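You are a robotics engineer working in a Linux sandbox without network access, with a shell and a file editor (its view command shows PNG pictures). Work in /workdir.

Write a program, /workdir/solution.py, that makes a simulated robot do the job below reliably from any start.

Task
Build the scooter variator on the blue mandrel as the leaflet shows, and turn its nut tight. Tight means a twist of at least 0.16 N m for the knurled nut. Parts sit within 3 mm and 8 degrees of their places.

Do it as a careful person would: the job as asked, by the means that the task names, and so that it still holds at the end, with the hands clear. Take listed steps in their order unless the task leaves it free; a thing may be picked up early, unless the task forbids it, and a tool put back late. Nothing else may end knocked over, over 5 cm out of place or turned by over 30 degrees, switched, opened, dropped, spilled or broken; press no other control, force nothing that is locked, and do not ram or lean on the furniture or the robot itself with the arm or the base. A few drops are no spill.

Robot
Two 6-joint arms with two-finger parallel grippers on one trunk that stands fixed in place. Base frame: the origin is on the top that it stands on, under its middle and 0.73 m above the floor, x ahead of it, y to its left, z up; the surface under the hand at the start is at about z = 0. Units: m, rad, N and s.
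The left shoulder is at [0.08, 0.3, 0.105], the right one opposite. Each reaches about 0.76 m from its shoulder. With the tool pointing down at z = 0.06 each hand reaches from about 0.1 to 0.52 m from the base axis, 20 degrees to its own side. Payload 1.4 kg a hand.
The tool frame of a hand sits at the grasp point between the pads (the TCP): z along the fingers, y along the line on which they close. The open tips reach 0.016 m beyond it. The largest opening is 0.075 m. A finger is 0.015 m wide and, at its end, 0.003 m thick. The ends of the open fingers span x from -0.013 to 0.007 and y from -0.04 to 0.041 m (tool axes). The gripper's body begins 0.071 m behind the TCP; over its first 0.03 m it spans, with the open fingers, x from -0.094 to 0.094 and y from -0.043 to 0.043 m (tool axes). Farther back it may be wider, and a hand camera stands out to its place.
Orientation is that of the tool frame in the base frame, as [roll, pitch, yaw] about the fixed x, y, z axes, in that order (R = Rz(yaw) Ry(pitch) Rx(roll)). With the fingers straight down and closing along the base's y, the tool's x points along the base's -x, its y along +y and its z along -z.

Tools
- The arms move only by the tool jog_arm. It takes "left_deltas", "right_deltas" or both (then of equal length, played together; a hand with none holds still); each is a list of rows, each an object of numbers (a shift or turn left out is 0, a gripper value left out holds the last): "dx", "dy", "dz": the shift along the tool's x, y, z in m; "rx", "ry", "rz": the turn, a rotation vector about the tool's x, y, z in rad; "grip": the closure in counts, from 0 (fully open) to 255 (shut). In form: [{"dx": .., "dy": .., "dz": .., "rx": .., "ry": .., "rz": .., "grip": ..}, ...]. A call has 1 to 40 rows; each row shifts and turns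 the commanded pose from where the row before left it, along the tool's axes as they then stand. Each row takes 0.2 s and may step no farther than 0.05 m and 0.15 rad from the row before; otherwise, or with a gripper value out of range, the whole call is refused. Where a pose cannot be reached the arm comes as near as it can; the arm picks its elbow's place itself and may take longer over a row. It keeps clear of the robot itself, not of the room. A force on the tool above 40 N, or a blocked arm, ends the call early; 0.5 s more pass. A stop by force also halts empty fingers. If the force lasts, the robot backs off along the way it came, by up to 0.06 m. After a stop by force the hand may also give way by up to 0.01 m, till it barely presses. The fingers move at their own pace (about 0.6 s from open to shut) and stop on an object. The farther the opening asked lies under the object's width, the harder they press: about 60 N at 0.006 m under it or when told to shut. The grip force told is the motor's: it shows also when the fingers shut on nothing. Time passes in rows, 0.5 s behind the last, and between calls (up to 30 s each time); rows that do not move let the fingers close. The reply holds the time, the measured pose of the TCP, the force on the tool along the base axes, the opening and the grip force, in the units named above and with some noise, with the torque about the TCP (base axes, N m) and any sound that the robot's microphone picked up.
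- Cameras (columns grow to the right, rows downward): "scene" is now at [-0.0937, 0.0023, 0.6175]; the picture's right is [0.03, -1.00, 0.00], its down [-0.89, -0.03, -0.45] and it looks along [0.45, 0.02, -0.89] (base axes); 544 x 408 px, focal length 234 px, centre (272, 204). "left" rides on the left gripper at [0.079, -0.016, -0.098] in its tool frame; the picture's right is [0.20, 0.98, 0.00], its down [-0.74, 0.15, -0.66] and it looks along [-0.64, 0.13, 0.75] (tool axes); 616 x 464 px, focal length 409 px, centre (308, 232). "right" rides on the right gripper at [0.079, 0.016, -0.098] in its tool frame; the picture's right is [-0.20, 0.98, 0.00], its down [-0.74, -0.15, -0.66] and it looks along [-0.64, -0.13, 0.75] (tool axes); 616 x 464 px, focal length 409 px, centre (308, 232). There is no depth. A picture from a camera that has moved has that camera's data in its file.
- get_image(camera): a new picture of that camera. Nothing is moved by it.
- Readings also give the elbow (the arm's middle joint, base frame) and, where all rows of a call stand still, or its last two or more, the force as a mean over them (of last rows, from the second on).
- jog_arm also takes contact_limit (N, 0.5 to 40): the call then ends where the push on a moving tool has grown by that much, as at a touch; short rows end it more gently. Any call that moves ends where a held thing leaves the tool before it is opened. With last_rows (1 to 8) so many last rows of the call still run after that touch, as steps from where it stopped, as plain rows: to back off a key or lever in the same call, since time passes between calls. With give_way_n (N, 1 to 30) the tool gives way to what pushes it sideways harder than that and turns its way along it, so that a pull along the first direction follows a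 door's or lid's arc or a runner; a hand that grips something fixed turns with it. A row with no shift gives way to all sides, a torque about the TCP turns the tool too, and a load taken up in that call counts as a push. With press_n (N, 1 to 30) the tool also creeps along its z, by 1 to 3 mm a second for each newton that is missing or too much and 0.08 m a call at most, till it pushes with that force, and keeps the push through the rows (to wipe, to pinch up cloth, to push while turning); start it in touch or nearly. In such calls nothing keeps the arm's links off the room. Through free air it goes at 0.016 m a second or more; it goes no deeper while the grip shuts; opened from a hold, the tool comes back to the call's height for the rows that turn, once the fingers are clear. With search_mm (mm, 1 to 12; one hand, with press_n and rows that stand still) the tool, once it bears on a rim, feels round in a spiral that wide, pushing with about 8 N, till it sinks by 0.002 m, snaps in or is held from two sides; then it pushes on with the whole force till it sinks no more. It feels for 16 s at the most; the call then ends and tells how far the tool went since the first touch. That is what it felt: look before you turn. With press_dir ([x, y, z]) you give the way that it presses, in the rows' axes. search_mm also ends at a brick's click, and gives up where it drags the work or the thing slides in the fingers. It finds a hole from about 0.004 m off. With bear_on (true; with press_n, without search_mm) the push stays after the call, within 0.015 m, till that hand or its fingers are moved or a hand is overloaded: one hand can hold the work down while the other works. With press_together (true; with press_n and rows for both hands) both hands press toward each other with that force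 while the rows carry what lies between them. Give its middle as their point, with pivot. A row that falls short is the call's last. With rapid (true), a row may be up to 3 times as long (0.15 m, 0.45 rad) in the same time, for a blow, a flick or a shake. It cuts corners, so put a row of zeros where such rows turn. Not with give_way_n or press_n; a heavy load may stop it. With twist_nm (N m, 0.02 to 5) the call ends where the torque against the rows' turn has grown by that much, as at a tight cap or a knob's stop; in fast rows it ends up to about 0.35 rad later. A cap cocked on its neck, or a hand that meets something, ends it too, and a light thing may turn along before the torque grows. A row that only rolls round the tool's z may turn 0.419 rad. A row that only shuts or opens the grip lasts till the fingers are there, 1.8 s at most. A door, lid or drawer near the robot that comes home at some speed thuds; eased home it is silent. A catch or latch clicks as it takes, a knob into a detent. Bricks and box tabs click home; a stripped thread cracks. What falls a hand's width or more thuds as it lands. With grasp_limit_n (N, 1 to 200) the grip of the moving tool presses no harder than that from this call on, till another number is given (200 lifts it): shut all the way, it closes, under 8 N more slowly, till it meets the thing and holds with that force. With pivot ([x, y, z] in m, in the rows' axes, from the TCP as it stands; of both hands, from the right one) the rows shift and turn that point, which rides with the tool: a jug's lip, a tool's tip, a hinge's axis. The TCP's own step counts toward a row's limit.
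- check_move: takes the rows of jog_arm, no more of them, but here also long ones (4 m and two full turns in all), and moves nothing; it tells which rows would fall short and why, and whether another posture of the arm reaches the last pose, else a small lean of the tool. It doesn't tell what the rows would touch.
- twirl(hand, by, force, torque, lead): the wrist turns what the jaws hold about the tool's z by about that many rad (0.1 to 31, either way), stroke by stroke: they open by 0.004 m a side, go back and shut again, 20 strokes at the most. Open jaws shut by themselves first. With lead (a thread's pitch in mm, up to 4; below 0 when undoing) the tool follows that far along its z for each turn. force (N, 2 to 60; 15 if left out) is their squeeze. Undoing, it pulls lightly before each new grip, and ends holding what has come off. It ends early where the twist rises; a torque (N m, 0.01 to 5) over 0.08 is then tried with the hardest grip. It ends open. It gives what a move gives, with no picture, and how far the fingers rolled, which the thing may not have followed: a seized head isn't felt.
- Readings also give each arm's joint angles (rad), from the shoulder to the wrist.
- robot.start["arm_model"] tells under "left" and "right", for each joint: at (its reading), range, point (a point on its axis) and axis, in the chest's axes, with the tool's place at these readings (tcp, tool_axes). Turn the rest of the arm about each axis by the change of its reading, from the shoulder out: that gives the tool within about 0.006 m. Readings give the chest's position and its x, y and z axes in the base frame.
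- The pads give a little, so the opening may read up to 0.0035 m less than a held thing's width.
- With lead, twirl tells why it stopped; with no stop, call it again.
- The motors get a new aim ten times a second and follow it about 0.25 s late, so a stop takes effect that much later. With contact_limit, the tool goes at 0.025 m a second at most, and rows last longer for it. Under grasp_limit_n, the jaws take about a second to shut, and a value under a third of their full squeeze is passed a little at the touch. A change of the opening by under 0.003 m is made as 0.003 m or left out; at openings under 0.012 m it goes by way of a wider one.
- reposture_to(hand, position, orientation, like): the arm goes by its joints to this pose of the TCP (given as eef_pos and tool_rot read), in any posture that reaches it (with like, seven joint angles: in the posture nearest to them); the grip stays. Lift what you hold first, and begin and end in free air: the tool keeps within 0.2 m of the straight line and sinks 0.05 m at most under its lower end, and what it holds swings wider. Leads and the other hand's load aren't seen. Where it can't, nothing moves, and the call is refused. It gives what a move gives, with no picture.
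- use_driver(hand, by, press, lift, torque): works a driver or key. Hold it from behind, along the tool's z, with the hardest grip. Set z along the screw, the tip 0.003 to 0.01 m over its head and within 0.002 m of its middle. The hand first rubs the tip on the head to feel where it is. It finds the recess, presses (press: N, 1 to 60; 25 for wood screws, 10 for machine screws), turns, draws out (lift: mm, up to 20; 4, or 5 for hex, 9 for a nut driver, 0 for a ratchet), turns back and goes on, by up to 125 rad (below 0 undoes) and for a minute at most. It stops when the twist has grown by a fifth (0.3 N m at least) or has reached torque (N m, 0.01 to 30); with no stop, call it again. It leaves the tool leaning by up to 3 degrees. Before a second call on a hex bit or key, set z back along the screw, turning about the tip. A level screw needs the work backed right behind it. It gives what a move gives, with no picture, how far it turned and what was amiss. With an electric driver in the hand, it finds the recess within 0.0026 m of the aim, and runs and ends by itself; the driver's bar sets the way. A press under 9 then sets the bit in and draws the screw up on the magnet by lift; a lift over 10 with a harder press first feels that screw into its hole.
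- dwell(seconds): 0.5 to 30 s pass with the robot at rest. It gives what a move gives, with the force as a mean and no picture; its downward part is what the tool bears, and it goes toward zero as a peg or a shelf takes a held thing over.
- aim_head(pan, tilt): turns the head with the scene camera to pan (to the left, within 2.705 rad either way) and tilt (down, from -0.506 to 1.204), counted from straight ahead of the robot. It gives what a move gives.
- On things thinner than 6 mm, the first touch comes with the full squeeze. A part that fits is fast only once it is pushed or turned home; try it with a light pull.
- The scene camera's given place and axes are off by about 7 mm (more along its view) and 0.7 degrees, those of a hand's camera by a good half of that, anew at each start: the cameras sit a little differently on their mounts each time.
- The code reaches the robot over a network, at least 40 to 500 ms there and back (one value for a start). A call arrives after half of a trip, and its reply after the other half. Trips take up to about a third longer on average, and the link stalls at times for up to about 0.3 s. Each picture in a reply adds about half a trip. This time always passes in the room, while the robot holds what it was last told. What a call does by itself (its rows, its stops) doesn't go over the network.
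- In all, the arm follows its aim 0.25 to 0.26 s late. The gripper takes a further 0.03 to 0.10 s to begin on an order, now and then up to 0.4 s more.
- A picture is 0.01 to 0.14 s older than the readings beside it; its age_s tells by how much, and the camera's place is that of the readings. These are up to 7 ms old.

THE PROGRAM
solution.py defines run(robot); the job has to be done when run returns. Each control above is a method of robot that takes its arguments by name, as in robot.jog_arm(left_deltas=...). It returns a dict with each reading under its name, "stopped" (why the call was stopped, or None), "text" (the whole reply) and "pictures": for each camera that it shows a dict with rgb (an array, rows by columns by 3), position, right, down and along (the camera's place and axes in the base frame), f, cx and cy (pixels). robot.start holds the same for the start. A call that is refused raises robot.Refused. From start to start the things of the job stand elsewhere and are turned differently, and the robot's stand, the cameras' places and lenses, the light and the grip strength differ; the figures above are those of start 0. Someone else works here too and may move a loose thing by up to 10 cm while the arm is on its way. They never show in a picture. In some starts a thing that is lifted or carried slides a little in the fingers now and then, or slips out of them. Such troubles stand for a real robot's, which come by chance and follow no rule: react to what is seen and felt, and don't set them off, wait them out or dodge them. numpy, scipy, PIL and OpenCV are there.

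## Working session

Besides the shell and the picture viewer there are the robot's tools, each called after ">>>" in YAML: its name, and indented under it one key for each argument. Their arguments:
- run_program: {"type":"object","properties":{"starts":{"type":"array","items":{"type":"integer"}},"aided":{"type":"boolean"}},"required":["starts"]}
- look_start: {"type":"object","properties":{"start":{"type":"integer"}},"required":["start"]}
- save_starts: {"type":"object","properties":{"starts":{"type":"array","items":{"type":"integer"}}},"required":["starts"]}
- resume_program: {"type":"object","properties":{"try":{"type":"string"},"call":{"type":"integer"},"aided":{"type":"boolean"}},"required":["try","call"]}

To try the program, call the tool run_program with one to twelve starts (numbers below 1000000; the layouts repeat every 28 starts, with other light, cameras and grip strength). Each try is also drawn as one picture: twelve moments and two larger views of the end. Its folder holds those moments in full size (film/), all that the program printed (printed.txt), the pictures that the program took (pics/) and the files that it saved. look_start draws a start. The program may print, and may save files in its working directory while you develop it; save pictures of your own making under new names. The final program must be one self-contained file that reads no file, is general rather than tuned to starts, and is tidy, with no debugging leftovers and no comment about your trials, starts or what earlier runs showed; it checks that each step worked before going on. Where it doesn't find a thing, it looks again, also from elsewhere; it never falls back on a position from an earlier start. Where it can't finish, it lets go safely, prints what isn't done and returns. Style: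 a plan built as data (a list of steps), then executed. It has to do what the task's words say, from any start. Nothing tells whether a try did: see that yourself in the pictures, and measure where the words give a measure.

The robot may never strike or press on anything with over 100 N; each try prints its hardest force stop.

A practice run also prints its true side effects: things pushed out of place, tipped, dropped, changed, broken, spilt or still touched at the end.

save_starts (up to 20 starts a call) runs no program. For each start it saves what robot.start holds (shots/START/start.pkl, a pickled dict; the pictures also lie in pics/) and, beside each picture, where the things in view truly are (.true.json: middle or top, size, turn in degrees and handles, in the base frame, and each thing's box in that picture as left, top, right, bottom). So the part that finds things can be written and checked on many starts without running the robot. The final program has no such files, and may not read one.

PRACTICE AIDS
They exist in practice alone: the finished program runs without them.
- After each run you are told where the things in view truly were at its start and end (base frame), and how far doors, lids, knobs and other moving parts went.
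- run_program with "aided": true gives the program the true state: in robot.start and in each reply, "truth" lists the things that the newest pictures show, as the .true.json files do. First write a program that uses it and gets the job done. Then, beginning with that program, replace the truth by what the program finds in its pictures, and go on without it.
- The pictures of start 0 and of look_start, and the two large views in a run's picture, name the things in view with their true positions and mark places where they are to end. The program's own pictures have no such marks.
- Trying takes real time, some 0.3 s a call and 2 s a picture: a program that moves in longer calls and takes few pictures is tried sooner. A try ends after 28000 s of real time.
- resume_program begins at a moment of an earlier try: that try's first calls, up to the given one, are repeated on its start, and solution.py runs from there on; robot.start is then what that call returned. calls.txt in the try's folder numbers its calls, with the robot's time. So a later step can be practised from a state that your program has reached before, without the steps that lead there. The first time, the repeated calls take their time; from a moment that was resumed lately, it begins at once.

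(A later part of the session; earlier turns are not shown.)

View /workdir/v/b.png

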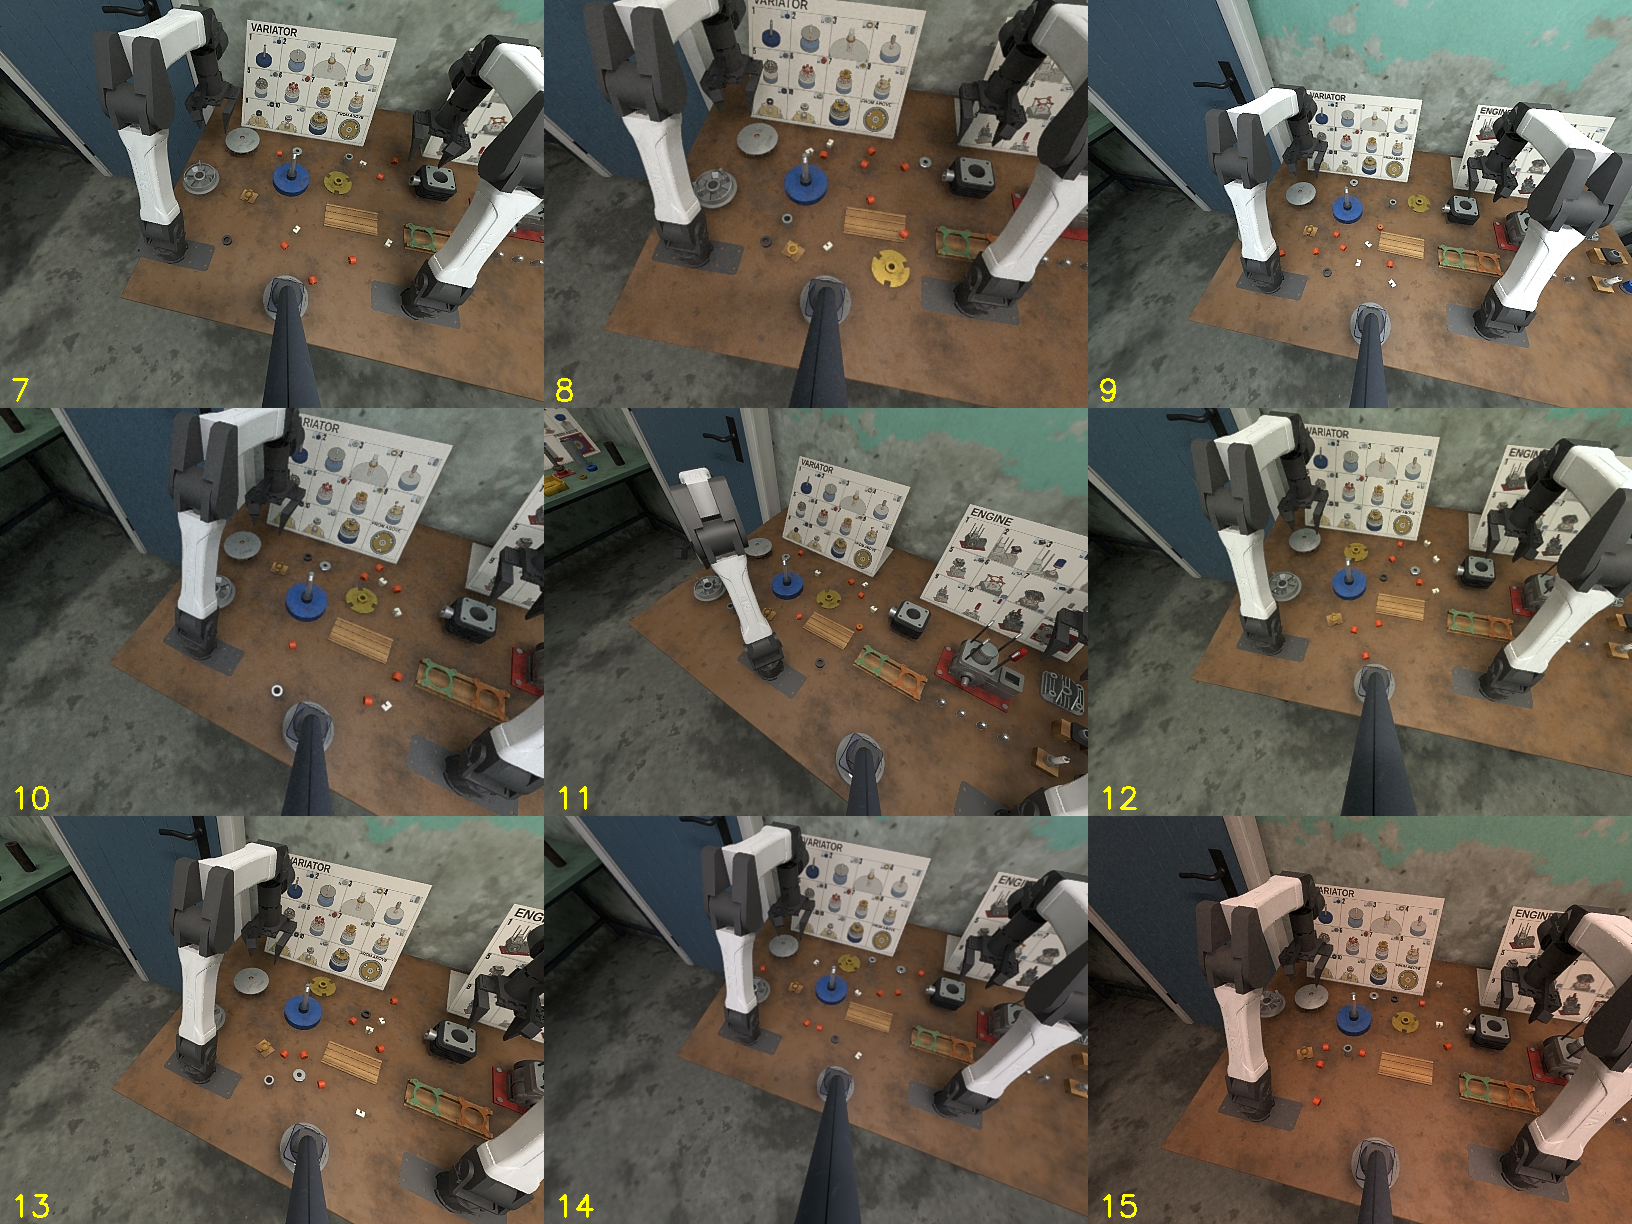

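View /workdir/v/c.png

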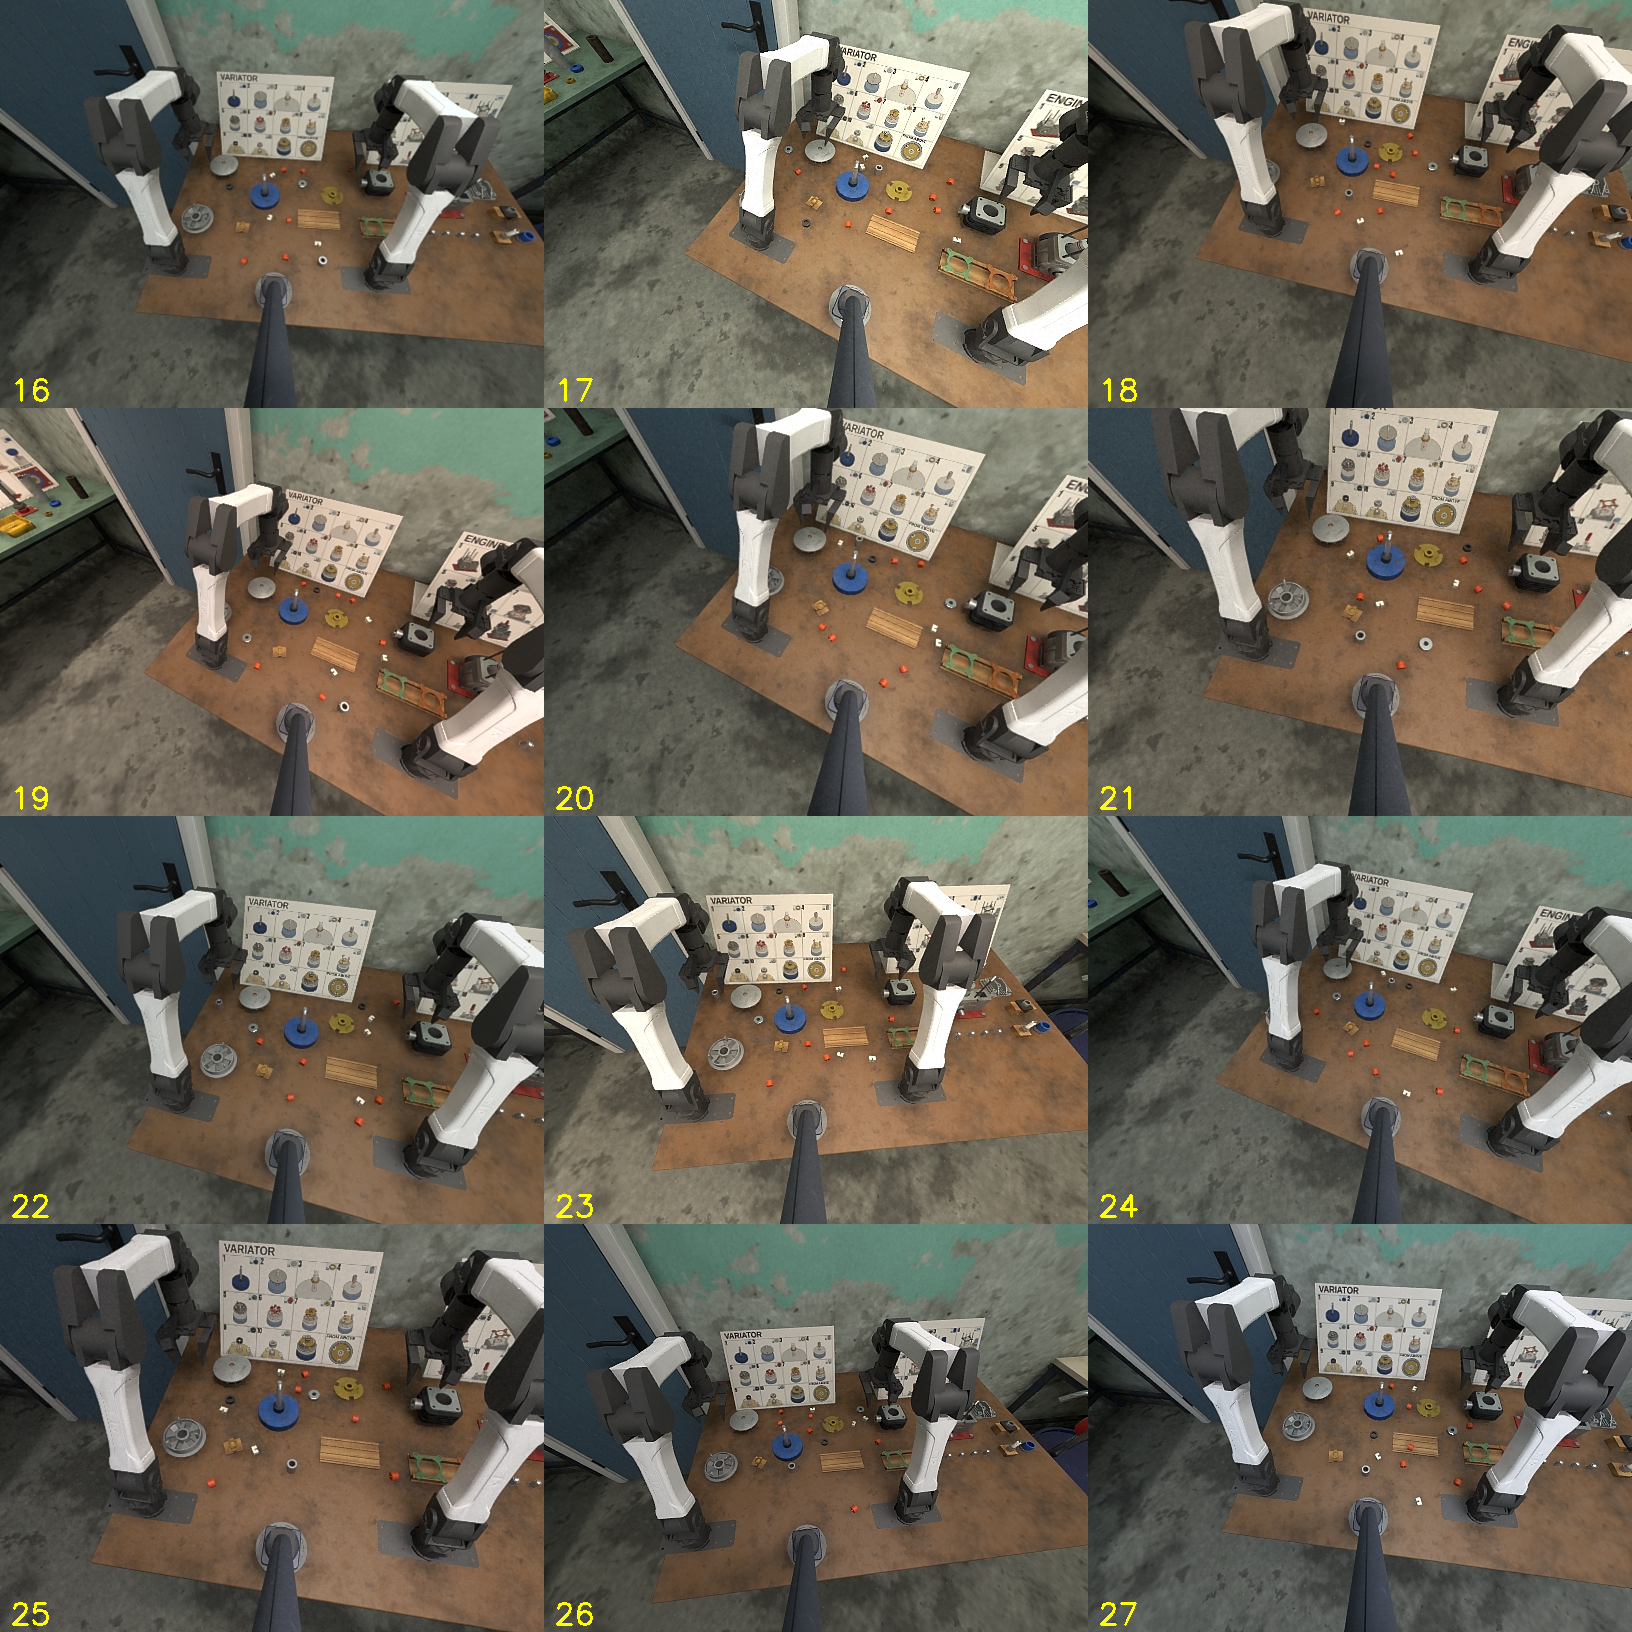

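```bash
cd /workdir; cat > base0.py <<'E'
import numpy as np, pickle, time, os, sys
from scipy.spatial.transform import Rotation as Rot
np.set_printoptions(precision=4, suppress=True, linewidth=200)
def rpy(a): return Rot.from_euler('xyz', a).as_matrix()
def down(yaw=0., pitch=0., roll=0.):
    return Rot.from_euler('z', yaw).as_matrix() @ Rot.from_euler('y', -pitch).as_matrix() @ Rot.from_euler('x', roll).as_matrix() @ np.diag([-1., 1, -1])
class Arm:
    def __init__(s, robot, h):
        s.r, s.h = robot, h
        s.upd(robot.start)
        s.pc, s.Rc = s.p.copy(), s.R.copy()
    def upd(s, o):
        s.o = o
        s.p = np.array(o[s.h + '_eef_pos']); s.R = rpy(o[s.h + '_tool_rot'])
    def rows(s, p, R, step=0.04, turn=0.14, grip=None):
        p = np.array(p, float)
        rv = Rot.from_matrix(s.Rc.T @ R).as_rotvec()
        n = max(1, int(np.ceil(max(np.linalg.norm(p - s.pc) / step, np.linalg.norm(rv) / turn))))
        out = []; dp = (p - s.pc) / n; Rk = s.Rc.copy()
        for k in range(n):
            d = Rk.T @ dp
            row = dict(zip(('dx', 'dy', 'dz', 'rx', 'ry', 'rz'), map(float, (*d, *(rv / n)))))
            if grip is not None: row['grip'] = grip
            out.append(row); Rk = Rk @ Rot.from_rotvec(rv / n).as_matrix()
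        return out
    def go(s, p, R=None, step=0.04, grip=None, **kw):
        R = s.Rc if R is None else R
        rows = s.rows(p, R, step, grip=grip)
        for i in range(0, len(rows), 40):
            o = s.r.jog_arm(**{s.h + '_deltas': rows[i:i + 40]}, **kw)
        s.pc, s.Rc = np.array(p, float), R
        s.upd(o)
        print(s.h, 'go', s.pc, 'err mm', np.round((s.p - s.pc) * 1000, 1), 'deg', np.round(np.degrees(Rot.from_matrix(s.R @ s.Rc.T).as_rotvec()), 2), 'F', o[s.h + '_contact_force'], 'gap', o[s.h + '_finger_gap'], 't', o['clock'], o['stopped'], list(o.get('pictures', {})))
        return o
E
cat base0.py > solution.py; cat >> solution.py <<'E'
def run(robot):
    print(os.getcwd(), os.listdir('.'), [a for a in dir(robot) if a[0] != '_'])
    L = Arm(robot, 'left'); R = Arm(robot, 'right')
    for i in range(3):
        o = L.go(L.pc)
    print(o['text'])
    L.go([0.33, 0.29, 0.22], down())
    o = robot.get_image(camera='left'); print(o.keys(), o['text'])
    for z in (0.25, 0.16):
        for y in (0.14, 0.04, -0.06):
            L.go([0.42, y, z], down(0, 0.45))
            robot.get_image(camera='left')
    L.go([0.33, 0.0, 0.22], down())
    for p in ([0.28, 0.045, 0.16], [0.36, 0.0, 0.08], [0.402, 0.12, 0.10], [0.25, 0.141, 0.07], [0.347, 0.294, 0.08], [0.237, 0.26, 0.10], [0.22, 0.26, 0.075]):
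        L.go([L.pc[0], L.pc[1], 0.2]); L.go([p[0], p[1], 0.2]); L.go(p)
        robot.get_image(camera='left')
    L.go([0.25, 0.3, 0.22])
    for p in ([0.36, -0.176, 0.06], [0.255, -0.25, 0.05], [0.27, -0.094, 0.05]):
        R.go([R.pc[0], R.pc[1], 0.2], down()); R.go([p[0], p[1], 0.2]); R.go(p)
        robot.get_image(camera='right')
E
```

```text
(no output)
```

>>> run_program:
  starts: [0]
  aided: true

```text
start 0: the program ran to its end; ended at 67 s after 59 calls; force stops 1, the hardest at 40 N; side effects: none; picture: runs/003_start0/film.png
truly, at the start (base frame, m): blue mandrel middle [0.275, 0.045, 0.065], turned -90.0 degrees; finned fixed pulley middle [0.402, 0.12, 0.036], turned -93.0 degrees; brass shim middle [0.25, 0.141, 0.017], turned -88.0 degrees; steel boss middle [0.347, 0.294, 0.017], turned -45.0 degrees; sliding pulley middle [0.237, 0.26, 0.024], turned -3.0 degrees; orange roller middle [0.42, -0.02, 0.01], turned 79.0 degrees; orange roller middle [0.016, -0.137, 0.01], turned 27.0 degrees; orange roller middle [0.27, -0.094, 0.01], turned 146.0 degrees; orange roller middle [0.076, -0.026, 0.01], turned 45.0 degrees; orange roller middle [0.117, -0.163, 0.01], turned 153.0 degrees; orange roller middle [0.281, -0.038, 0.01], turned 26.0 degrees; gold ramp plate middle [0.359, -0.176, 0.009], turned 114.0 degrees; white slide middle [0.361, 0.0, 0.009], turned 108.0 degrees; white slide middle [0.116, -0.116, 0.009], turned -112.0 degrees; white slide middle [0.448, 0.03, 0.009], turned -6.0 degrees; dark spacer middle [0.153, -0.017, 0.005], turned 89.0 degrees
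truly, at the end (base frame, m): blue mandrel middle [0.275, 0.045, 0.065], turned -90.0 degrees; finned fixed pulley middle [0.402, 0.12, 0.036], turned -93.0 degrees; brass shim middle [0.25, 0.141, 0.017], turned -88.0 degrees; steel boss middle [0.347, 0.294, 0.017], turned -45.0 degrees; sliding pulley middle [0.237, 0.26, 0.024], turned -3.0 degrees; orange roller middle [0.42, -0.02, 0.01], turned 79.0 degrees; orange roller middle [0.016, -0.137, 0.01], turned 27.0 degrees; orange roller middle [0.27, -0.094, 0.01], turned 146.0 degrees; orange roller middle [0.076, -0.026, 0.01], turned 45.0 degrees; orange roller middle [0.117, -0.163, 0.01], turned 153.0 degrees; orange roller middle [0.281, -0.038, 0.01], turned 26.0 degrees; gold ramp plate middle [0.359, -0.176, 0.009], turned 114.0 degrees; white slide middle [0.361, 0.0, 0.009], turned 108.0 degrees; white slide middle [0.116, -0.116, 0.009], turned -112.0 degrees; white slide middle [0.448, 0.03, 0.009], turned -6.0 degrees; dark spacer middle [0.153, -0.017, 0.005], turned 89.0 degrees
orce on the tool passed its limit at 40 N (the readings are from after the stop); the commanded pose is now the measured one []
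left go [0.25  0.141 0.2  ] err mm [ 51.2  94.3 -67.4] deg [ 0.09 -2.98 -0.2 ] F [0.9, 1.2, -4.1] gap 0.075 t 37.9 None []
left go [0.347 0.294 0.2  ] err mm [ 46.4  97.3 -51.2] deg [ 1.68 -4.16  1.35] F [-9.4, -2.7, -6.3] gap 0.075 t 39.7 None []
left go [0.347 0.294 0.08 ] err mm [ 41.9  95.6 -41.3] deg [ 0.73 -1.03  0.5 ] F [0.9, 0.4, 2.3] gap 0.075 t 41.1 None []
left go [0.347 0.294 0.2  ] err mm [ 53.8  98.4 -63.9] deg [ 1.19 -3.09  0.52] F [-0.7, -0.4, -3.8] gap 0.075 t 42.9 None []
left go [0.237 0.26  0.2  ] err mm [ 38.3  99.8 -55.5] deg [ 0.49 -0.23 -0.09] F [6.8, 2.3, 5.1] gap 0.075 t 44.3 None []
left go [0.237 0.26  0.1  ] err mm [ 40.5  98.6 -48.8] deg [ 0.72 -1.09 -0.49] F [-0.8, 1.8, 3.9] gap 0.075 t 45.7 None []
left go [0.237 0.26  0.2  ] err mm [ 51.2  99.7 -65.7] deg [ 1.1  -2.87 -0.69] F [0.7, 0.6, -3.9] gap 0.075 t 47.5 None []
left go [0.22 0.26 0.2 ] err mm [ 52.9  98.2 -55.9] deg [ 1.23 -3.33 -0.34] F [6.9, 0.1, 2.4] gap 0.075 t 48.4 None []
left go [0.22  0.26  0.075] err mm [ 42.9  95.4 -46.9] deg [ 0.72 -1.09 -0.49] F [0.3, 0.4, 4.7] gap 0.075 t 50.0 None []
left go [0.25 0.3  0.22] err mm [ 50.1  97.1 -55.6] deg [ 2.12 -5.38  0.59] F [-7.3, -3.6, -4.4] gap 0.075 t 52.0 None []
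right go [ 0.398  -0.2932  0.2   ] err mm [  2.8   0.  -58.2] deg [ 1.13  0.91 -0.39] F [-3.7, -0.9, -4.4] gap 0.075 t 53.0 None []
right go [ 0.36  -0.176  0.2  ] err mm [  4.4  -1.6 -57. ] deg [0.76 2.18 1.11] F [9.9, 2.9, 3.7] gap 0.075 t 54.6 None []
right go [ 0.36  -0.176  0.06 ] err mm [-12.3  -3.2 -33.9] deg [ 0.32  3.04 -0.1 ] F [3.9, 0.8, 12.2] gap 0.075 t 56.2 None []
right go [ 0.36  -0.176  0.2  ] err mm [  7.2   1.9 -66.2] deg [ 1.07  0.57 -0.1 ] F [0.4, -0.8, -3.5] gap 0.075 t 58.1 None []
right go [ 0.255 -0.25   0.2  ] err mm [  6.3   4.8 -50.9] deg [ 0.9   0.68 -1.3 ] F [4.6, 1.5, 3.8] gap 0.075 t 59.7 None []
right go [ 0.255 -0.25   0.05 ] err mm [-15.    1.4 -27.7] deg [ 0.74  4.41 -0.52] F [2.7, -1.9, 20.1] gap 0.0746 t 61.3 None []
right go [ 0.255 -0.25   0.2  ] err mm [ 10.    5.9 -58.7] deg [ 2.04  0.17 -0.04] F [0.7, -2.7, -3.8] gap 0.075 t 63.3 None []
right go [ 0.27  -0.094  0.2  ] err mm [ -2.    0.3 -49.1] deg [1.68 1.34 1.39] F [-5.6, -4.5, -5.7] gap 0.075 t 64.9 None []
right go [ 0.27  -0.094  0.05 ] err mm [-11.5  -2.4 -30. ] deg [-0.21  3.67  0.1 ] F [3.2, 0.8, 14.1] gap 0.075 t 66.5 None []
```

```bash
cd /workdir; ls runs/003_start0 runs/003_start0/pics | head -70; head -70 runs/003_start0/printed.txt | cut -c1-260; head -5 runs/003_start0/calls.txt | cut -c1-300
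```

```text
runs/003_start0:
calls.txt
film
film.png
pics
printed.txt
solution.py

runs/003_start0/pics:
000_left.json
000_left.png
000_right.json
000_right.png
000_scene.json
000_scene.png
005_left.json
005_left.png
008_left.json
008_left.png
010_left.json
010_left.png
012_left.json
012_left.png
015_left.json
015_left.png
017_left.json
017_left.png
019_left.json
019_left.png
025_left.json
025_left.png
030_left.json
030_left.png
035_left.json
035_left.png
040_left.json
040_left.png
045_left.json
045_left.png
049_left.json
049_left.png
054_left.json
054_left.png
060_right.json
060_right.png
065_right.json
065_right.png
070_right.json
070_right.png
/workdir/runs/003_start0 ['.link', 'solution.py', 'printed.txt', 'pics'] ['Refused', 'start']
left go [0.4004 0.2924 0.1139] err mm [ 0.1 -0.4 -0.1] deg [0. 0. 0.] F [0.1, 0.3, -0.2] gap 0.075 t 0.9 None []
left go [0.4004 0.2924 0.1139] err mm [ 0.1 -0.4 -0.1] deg [0. 0. 0.] F [-0.3, -0.1, -0.4] gap 0.075 t 1.9 None []
left go [0.4004 0.2924 0.1139] err mm [ 0.1 -0.4 -0.1] deg [0. 0. 0.] F [0.3, 0.1, 0.5] gap 0.075 t 2.9 None []
clock: 2.9
left_eef_pos: [0.4005, 0.292, 0.1138]
left_tool_rot: [-3.122, 0.003, -3.133]
left_contact_force: [0.3, 0.1, 0.5]
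left_mean force: [-0.04, 0.11, -0.1]
left_ft_torque: [-0.02, -0.02, -0.01]
left_finger_gap: 0.075
left_grasp_force: 0.1
left_joint angles: [0.01, 0.435, 0.0, 1.337, 1.365, 1.552, 0.019]
left_elbow: [0.191, 0.2988, 0.3441]
right_eef_pos: [0.398, -0.293, 0.1256]
right_tool_rot: [3.122, -0.033, 3.135]
right_contact_force: [0.1, -0.1, -0.8]
right_mean force: [0.38, 0.02, 0.06]
right_ft_torque: [-0.02, 0.02, -0.01]
right_finger_gap: 0.075
right_grasp_force: 0.0
right_joint angles: [0.009, 0.468, 0.0, 1.251, 1.456, 1.552, 0.017]
right_elbow: [0.199, -0.299, 0.341]
left joints allow a turn about the tool's z of: [2.094, -2.094]
chest position: [-0.0001, -0.0, 0.1049]
chest axes: [[1.0, 0.0, 0.0], [0.0, 1.0, 0.0], [0.0, 0.0, 1.0]]
head pan, tilt: [0.035, 1.107]
left go [0.33 0.29 0.22] err mm [ 36.1   1.4 -62.2] deg [-1.01  0.51  0.32] F [-0.9, 0.2, -4.4] gap 0.075 t 4.2 None []
dict_keys(['stopped', 'text', 'taken', 'truth', 'pictures']) taken
left go [0.42 0.14 0.25] err mm [ 20.4   2.9 -49.7] deg [-0.53  1.9  -1.78] F [-10.3, 5.0, -7.2] gap 0.075 t 6.4 None []
left go [0.42 0.04 0.25] err mm [ 50.3  -4.9 -35.3] deg [-4.71 -5.26 -1.29] F [-10.0, 9.2, -11.2] gap 0.075 t 8.3 None []
left go [ 0.42 -0.06  0.25] err mm [ 51.5  92.3 -34.9] deg [-5.   -5.82 -0.7 ] F [-8.8, 8.8, -8.5] gap 0.075 t 9.7 None []
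left go [0.42 0.14 0.16] err mm [ 31.1 105.3 -58.1] deg [0.62 2.19 2.4 ] F [10.3, -2.0, 2.3] gap 0.075 t 12.2 None []
left go [0.42 0.04 0.16] err mm [ 35.3  97.8 -45.3] deg [-1.89 -1.7  -1.95] F [-9.1, 5.6, -5.5] gap 0.075 t 14.1 None []
left go [ 0.42 -0.06  0.16] err mm [ 37.7  98.1 -42.6] deg [-2.39 -1.82 -1.69] F [-9.4, 8.8, -6.3] gap 0.075 t 15.8 None []
left go [0.33 0.   0.22] err mm [ 52.9  90.6 -69.6] deg [ 0.06 -6.02  0.78] F [-4.4, 1.6, -5.0] gap 0.075 t 17.9 None []
left go [0.33 0.   0.2 ] err mm [ 44.6  94.6 -66.4] deg [ 1.43 -3.08  0.76] F [8.3, -7.1, 4.0] gap 0.075 t 18.8 None []
left go [0.28  0.045 0.2  ] err mm [ 43.9  95.7 -66.7] deg [ 1.21 -2.97  1.1 ] F [6.6, -5.1, 3.6] gap 0.075 t 20.0 None []
left go [0.28  0.045 0.16 ] err mm [ 47.1  93.9 -64.2] deg [ 0.75 -3.66  0.86] F [4.3, -2.1, 3.5] gap 0.075 t 21.2 None []
left go [0.28  0.045 0.2  ] err mm [ 52.7  91.1 -78. ] deg [ 0.02 -4.93  0.95] F [-1.1, -0.2, -5.2] gap 0.075 t 22.8 None []
left go [0.36 0.   0.2 ] err mm [ 58.5  90.8 -58.9] deg [-1.52 -7.69  0.79] F [-11.1, 6.1, -6.9] gap 0.075 t 24.2 None []
left go [0.36 0.   0.08] err mm [ 44.4  99.7 -23.9] deg [ 1.31 -2.91  0.75] F [6.4, -4.4, 17.9] gap 0.075 t 25.6 None []
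left go [0.36 0.   0.2 ] err mm [ 61.4  89.1 -50.8] deg [-2.31 -9.18  0.7 ] F [-7.8, 4.2, -4.2] gap 0.075 t 27.5 None []
left go [0.402 0.12  0.2  ] err mm [ 57.8  93.4 -55.1] deg [-0.66 -8.2   1.64] F [-13.3, 3.8, -8.2] gap 0.075 t 29.1 None []
left go [0.402 0.12  0.1  ] err mm [ 46.7  95.1 -49.8] deg [ 0.11 -2.58  0.78] F [6.9, -1.5, 4.6] gap 0.075 t 30.5 None []
left go [0.402 0.12  0.2  ] err mm [ 60.8  92.  -50.6] deg [-1.34 -9.18  0.66] F [-11.4, 2.4, -7.4] gap 0.075 t 32.3 None []
left go [0.25  0.141 0.2  ] err mm [ 44.8  96.2 -70.4] deg [ 0.08 -2.29 -0.32] F [6.6, -0.1, 4.1] gap 0.075 t 33.9 None []
left go [0.25  0.141 0.07 ] err mm [ 49.   94.9 -54. ] deg [ 0.26 -2.41 -0.09] F [-0.2, -0.6, 2.3] gap 0.075 t 35.8 stopped in row 4 (left hand): the force on the tool passed its limit at 40 N (the readings are from after the stop); the commanded pose is now t
left go [0.25  0.141 0.2  ] err mm [ 51.2  94.3 -67.4] deg [ 0.09 -2.98 -0.2 ] F [0.9, 1.2, -4.1] gap 0.075 t 37.9 None []
left go [0.347 0.294 0.2  ] err mm [ 46.4  97.3 -51.2] deg [ 1.68 -4.16  1.35] F [-9.4, -2.7, -6.3] gap 0.075 t 39.7 None []
left go [0.347 0.294 0.08 ] err mm [ 41.9  95.6 -41.3] deg [ 0.73 -1.03  0.5 ] F [0.9, 0.4, 2.3] gap 0.075 t 41.1 None []
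left go [0.347 0.294 0.2  ] err mm [ 53.8  98.4 -63.9] deg [ 1.19 -3.09  0.52] F [-0.7, -0.4, -3.8] gap 0.075 t 42.9 None []
left go [0.237 0.26  0.2  ] err mm [ 38.3  99.8 -55.5] deg [ 0.49 -0.23 -0.09] F [6.8, 2.3, 5.1] gap 0.075 t 44.3 None []
left go [0.237 0.26  0.1  ] err mm [ 40.5  98.6 -48.8] deg [ 0.72 -1.09 -0.49] F [-0.8, 1.8, 3.9] gap 0.075 t 45.7 None []
left go [0.237 0.26  0.2  ] err mm [ 51.2  99.7 -65.7] deg [ 1.1  -2.87 -0.69] F [0.7, 0.6, -3.9] gap 0.075 t 47.5 None []
left go [0.22 0.26 0.2 ] err mm [ 52.9  98.2 -55.9] deg [ 1.23 -3.33 -0.34] F [6.9, 0.1, 2.4] gap 0.075 t 48.4 None []
left go [0.22  0.26  0.075] err mm [ 42.9  95.4 -46.9] deg [ 0.72 -1.09 -0.49] F [0.3, 0.4, 4.7] gap 0.075 t 50.0 None []
left go [0.25 0.3  0.22] err mm [ 50.1  97.1 -55.6] deg [ 2.12 -5.38  0.59] F [-7.3, -3.6, -4.4] gap 0.075 t 52.0 None []
right go [ 0.398  -0.2932  0.2   ] err mm [  2.8   0.  -58.2] deg [ 1.13  0.91 -0.39] F [-3.7, -0.9, -4.4] gap 0.075 t 53.0 None []
right go [ 0.36  -0.176  0.2  ] err mm [  4.4  -1.6 -57. ] deg [0.76 2.18 1.11] F [9.9, 2.9, 3.7] gap 0.075 t 54.6 None []
right go [ 0.36  -0.176  0.06 ] err mm [-12.3  -3.2 -33.9] deg [ 0.32  3.04 -0.1 ] F [3.9, 0.8, 12.2] gap 0.075 t 56.2 None []
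right go [ 0.36  -0.176  0.2  ] err mm [  7.2   1.9 -66.2] deg [ 1.07  0.57 -0.1 ] F [0.4, -0.8, -3.5] gap 0.075 t 58.1 None []
right go [ 0.255 -0.25   0.2  ] err mm [  6.3   4.8 -50.9] deg [ 0.9   0.68 -1.3 ] F [4.6, 1.5, 3.8] gap 0.075 t 59.7 None []
right go [ 0.255 -0.25   0.05 ] err mm [-15.    1.4 -27.7] deg [ 0.74  4.41 -0.52] F [2.7, -1.9, 20.1] gap 0.0746 t 61.3 None []
right go [ 0.255 -0.25   0.2  ] err mm [ 10.    5.9 -58.7] deg [ 2.04  0.17 -0.04] F [0.7, -2.7, -3.8] gap 0.075 t 63.3 None []
right go [ 0.27  -0.094  0.2  ] err mm [ -2.    0.3 -49.1] deg [1.68 1.34 1.39] F [-5.6, -4.5, -5.7] gap 0.075 t 64.9 None []
right go [ 0.27  -0.094  0.05 ] err mm [-11.5  -2.4 -30. ] deg [-0.21  3.67  0.1 ] F [3.2, 0.8, 14.1] gap 0.075 t 66.5 None []
1 0.9 s jog_arm
2 1.9 s jog_arm
3 2.9 s jog_arm
4 4.2 s jog_arm
5 4.5 s get_image
```

```bash
cd /workdir; cat > mont.py <<'E'
import sys,cv2,numpy as np
def mont(files,out,cols=3,scale=1.0,rot=False,crop=None):
    ims=[]
    for f in files:
        im=cv2.imread(f) if isinstance(f,str) else f
        if crop: im=im[crop[1]:crop[3],crop[0]:crop[2]]
        if rot: im=im[::-1,::-1]
        im=cv2.resize(im,None,fx=scale,fy=scale,interpolation=cv2.INTER_CUBIC if scale>1 else cv2.INTER_AREA)
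        if isinstance(f,str): cv2.putText(im,f.split('/')[-1][:-4],(4,16),0,0.5,(0,255,255),1)
        ims.append(im)
    h=max(i.shape[0] for i in ims);w=max(i.shape[1] for i in ims)
    ims=[np.pad(i,((0,h-i.shape[0]),(0,w-i.shape[1]),(0,0))) for i in ims]
    while len(ims)%cols: ims.append(np.zeros_like(ims[0]))
    cv2.imwrite(out,np.vstack([np.hstack(ims[i:i+cols]) for i in range(0,len(ims),cols)]))
if __name__=='__main__':
    import argparse
    a=argparse.ArgumentParser();a.add_argument('f',nargs='+');a.add_argument('-c',type=int,default=3);a.add_argument('-s',type=float,default=1);a.add_argument('-r',action='store_true');a.add_argument('-o',default='v/m.png');a.add_argument('-k',type=int,nargs=4)
    a=a.parse_args();mont(a.f,a.o,a.c,a.s,a.r,a.k)
E
cd runs/003_start0/pics; python3 /workdir/mont.py -r -o /workdir/v/m.png 008_left.png 010_left.png 017_left.png 025_left.png 030_left.png 054_left.png 060_right.png 065_right.png 070_right.png
```

```text
(no output)
```

View /workdir/v/m.png

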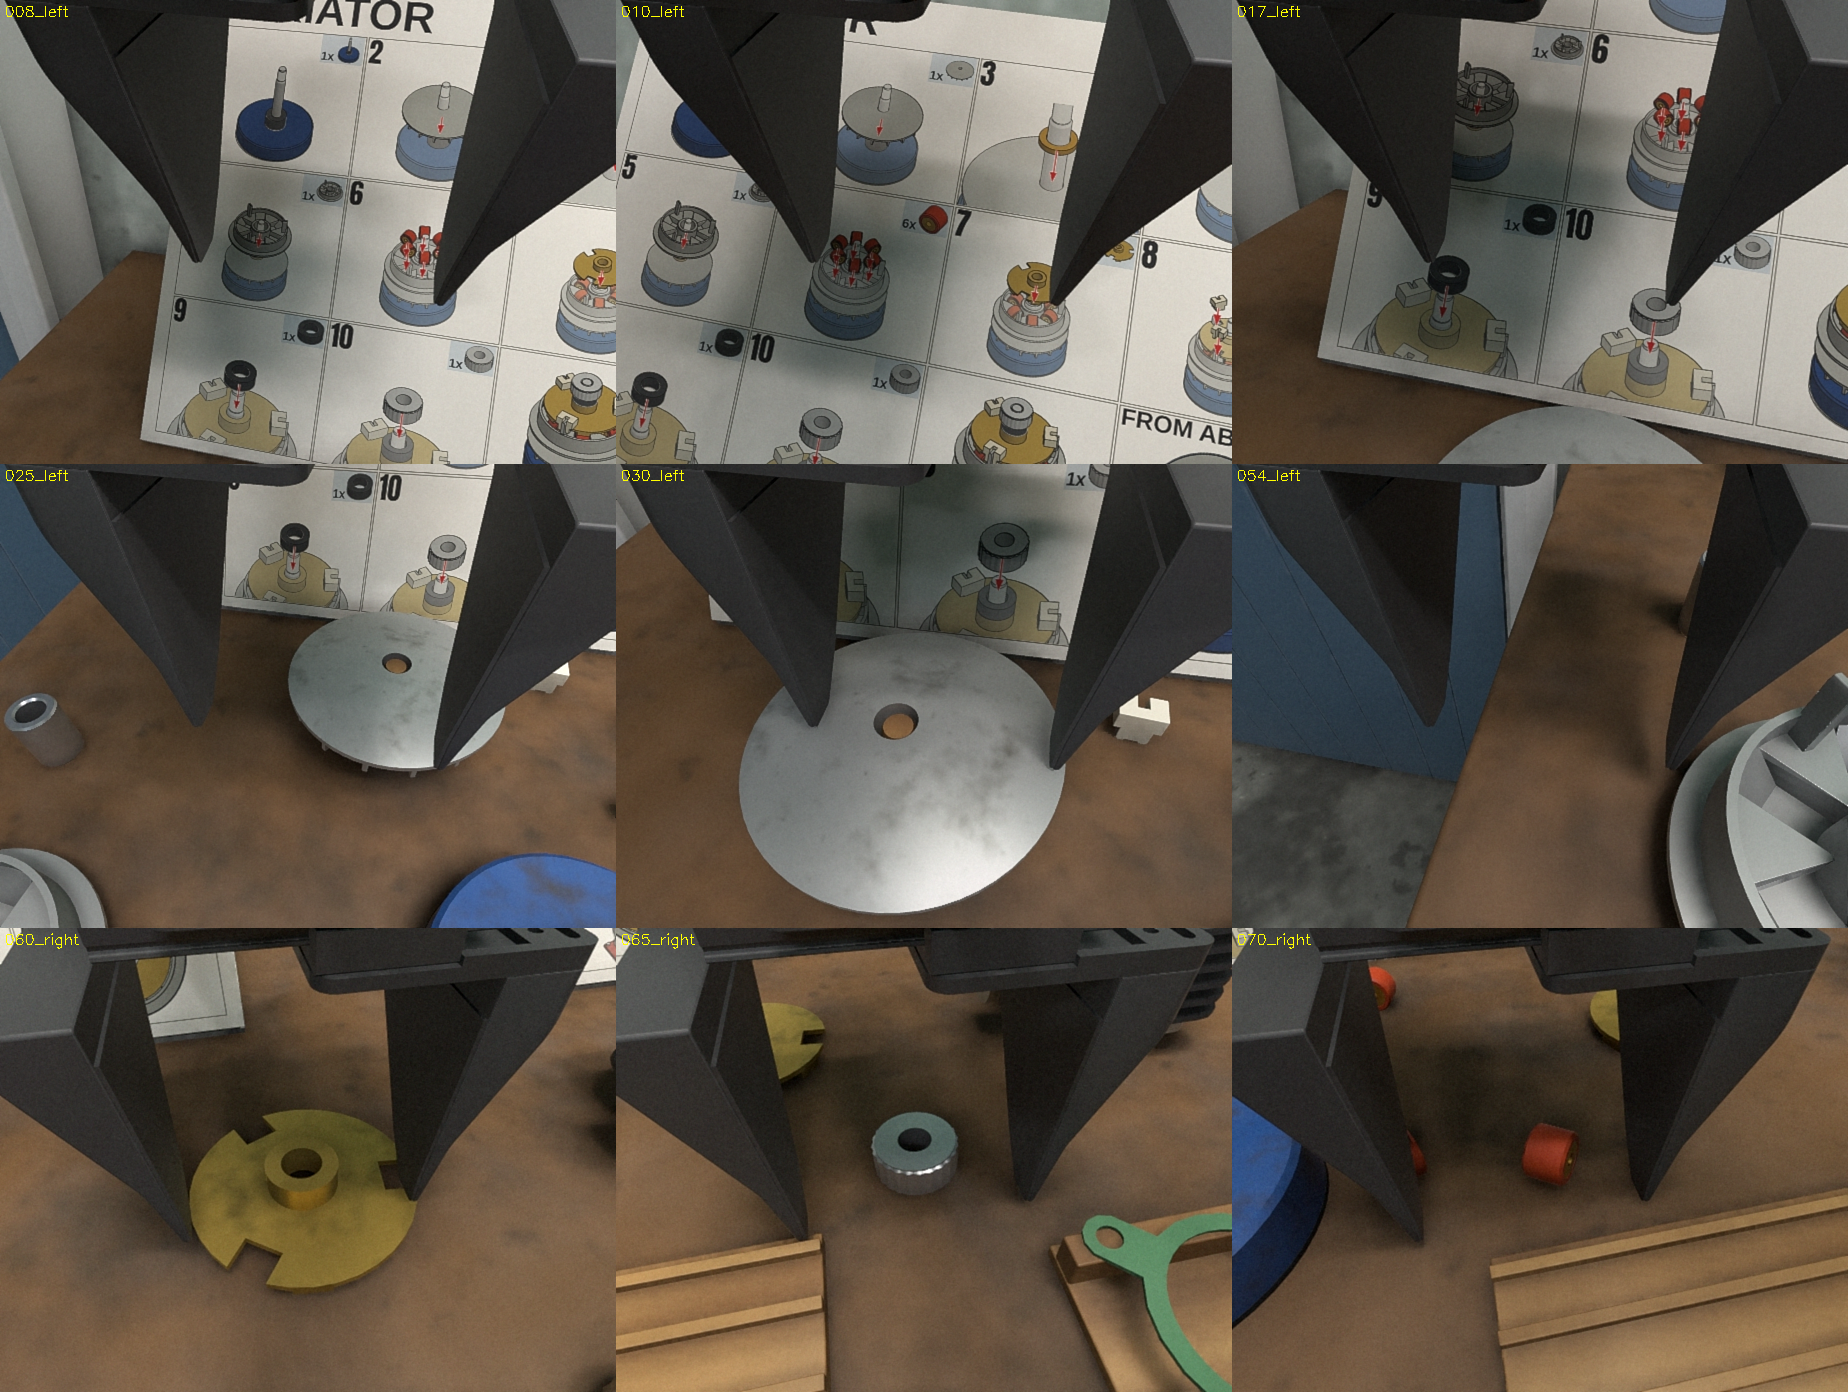

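View /workdir/runs/003_start0/film.png

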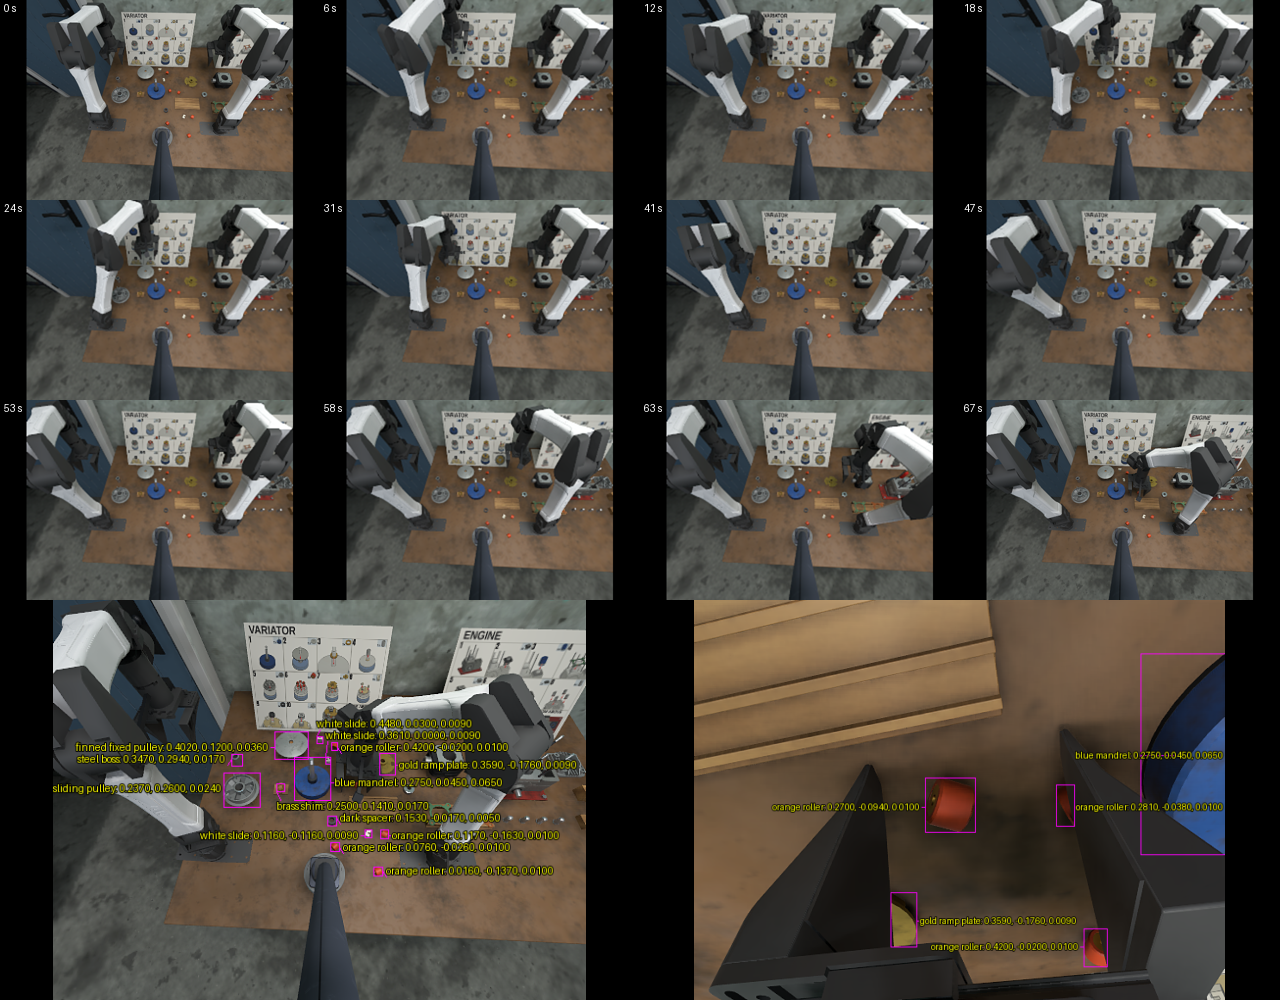

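```bash
cd /workdir; ls runs/003_start0/film; python3 - <<'E'
import json,glob
seen=set()
for f in sorted(glob.glob('shots/*/pics/*.true.json')):
    d=json.load(open(f))
    for k in d:
        if k not in('time_s','things'): print(f,k,d[k])
    for t in d['things']:
        if t['name'] not in seen:
            seen.add(t['name']); print({k:v for k,v in t.items() if k!='box'})
E
```

```text
00_0s.png
01_6s.png
02_12s.png
03_18s.png
04_24s.png
05_31s.png
06_41s.png
07_47s.png
08_53s.png
09_58s.png
10_63s.png
11_67s.png
{'name': 'blue mandrel', 'centre': [0.275, 0.045, 0.065], 'size': [0.11, 0.11, 0.13], 'yaw': -90.0, 'tilt': 0, 'foot_top_z': [0.0, 0.13]}
{'name': 'finned fixed pulley', 'centre': [0.402, 0.12, 0.036], 'size': [0.108, 0.108, 0.021], 'yaw': -93.0, 'tilt': 0, 'foot_top_z': [0.025, 0.046]}
{'name': 'brass shim', 'centre': [0.25, 0.141, 0.017], 'size': [0.024, 0.024, 0.004], 'yaw': -88.0, 'tilt': 0, 'foot_top_z': [0.015, 0.019]}
{'name': 'steel boss', 'centre': [0.347, 0.294, 0.017], 'size': [0.024, 0.024, 0.034], 'yaw': -45.0, 'tilt': 0, 'foot_top_z': [0.0, 0.034]}
{'name': 'sliding pulley', 'centre': [0.237, 0.26, 0.024], 'size': [0.108, 0.108, 0.047], 'yaw': -3.0, 'tilt': 0, 'foot_top_z': [0.0, 0.047]}
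{'name': 'orange roller', 'centre': [0.42, -0.02, 0.01], 'size': [0.02, 0.015, 0.02], 'yaw': 79.0, 'tilt': 0, 'foot_top_z': [0.0, 0.02]}
{'name': 'gold ramp plate', 'centre': [0.359, -0.176, 0.009], 'size': [0.083, 0.082, 0.018], 'yaw': 114.0, 'tilt': 0, 'foot_top_z': [0.0, 0.018]}
{'name': 'white slide', 'centre': [0.361, 0.0, 0.009], 'size': [0.012, 0.019, 0.017], 'yaw': 108.0, 'tilt': 0, 'foot_top_z': [0.0, 0.017]}
{'name': 'dark spacer', 'centre': [0.153, -0.017, 0.005], 'size': [0.026, 0.026, 0.01], 'yaw': 89.0, 'tilt': 0, 'foot_top_z': [0.0, 0.01]}
{'name': 'knurled nut', 'centre': [0.441, 0.545, 0.007], 'size': [0.032, 0.032, 0.014], 'yaw': 96.0, 'tilt': 0, 'foot_top_z': [0.0, 0.014]}
{'name': 'silver cylinder head', 'centre': [0.425, -0.365, 0.017], 'size': [0.09, 0.09, 0.033], 'yaw': -90.0, 'tilt': 0, 'foot_top_z': [0.0, 0.033]}
{'name': 'black reed valve', 'centre': [0.315, -0.39, 0.028], 'size': [0.042, 0.044, 0.041], 'yaw': -90.0, 'tilt': 0, 'foot_top_z': [0.007, 0.048]}
{'name': 'reed valve rest', 'centre': [0.315, -0.39, 0.015], 'size': [0.076, 0.038, 0.03], 'yaw': -90.0, 'tilt': 0, 'foot_top_z': [0.0, 0.03]}
{'name': 'black finned cylinder', 'centre': [0.4, -0.251, 0.034], 'size': [0.107, 0.09, 0.068], 'yaw': -90.0, 'tilt': 0, 'foot_top_z': [0.0, 0.068]}
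{'name': 'pulley rest', 'centre': [0.416, 0.332, 0.022], 'size': [0.064, 0.064, 0.044], 'yaw': -66.0, 'tilt': 0, 'foot_top_z': [0.0, 0.044]}
{'name': 'green base gasket', 'centre': [0.23, -0.323, 0.018], 'size': [0.071, 0.071, 0.002], 'yaw': -90.0, 'tilt': 0, 'foot_top_z': [0.017, 0.019]}
{'name': 'gasket rest', 'centre': [0.23, -0.375, 0.009], 'size': [0.184, 0.072, 0.017], 'yaw': -90.0, 'tilt': 0, 'foot_top_z': [0.0, 0.017]}
{'name': 'roller rack', 'centre': [0.25, -0.14, 0.005], 'size': [0.144, 0.072, 0.01], 'yaw': -90.0, 'tilt': 0, 'foot_top_z': [0.0, 0.01]}
{'name': 'shim rest', 'centre': [0.199, 0.119, 0.008], 'size': [0.044, 0.036, 0.015], 'yaw': -91.0, 'tilt': 0, 'foot_top_z': [0.0, 0.015]}
{'name': 'dome nut', 'centre': [0.225, -0.262, 0.013], 'size': [0.016, 0.016, 0.025], 'yaw': -90.0, 'tilt': 0, 'foot_top_z': [0.0, 0.025]}
```

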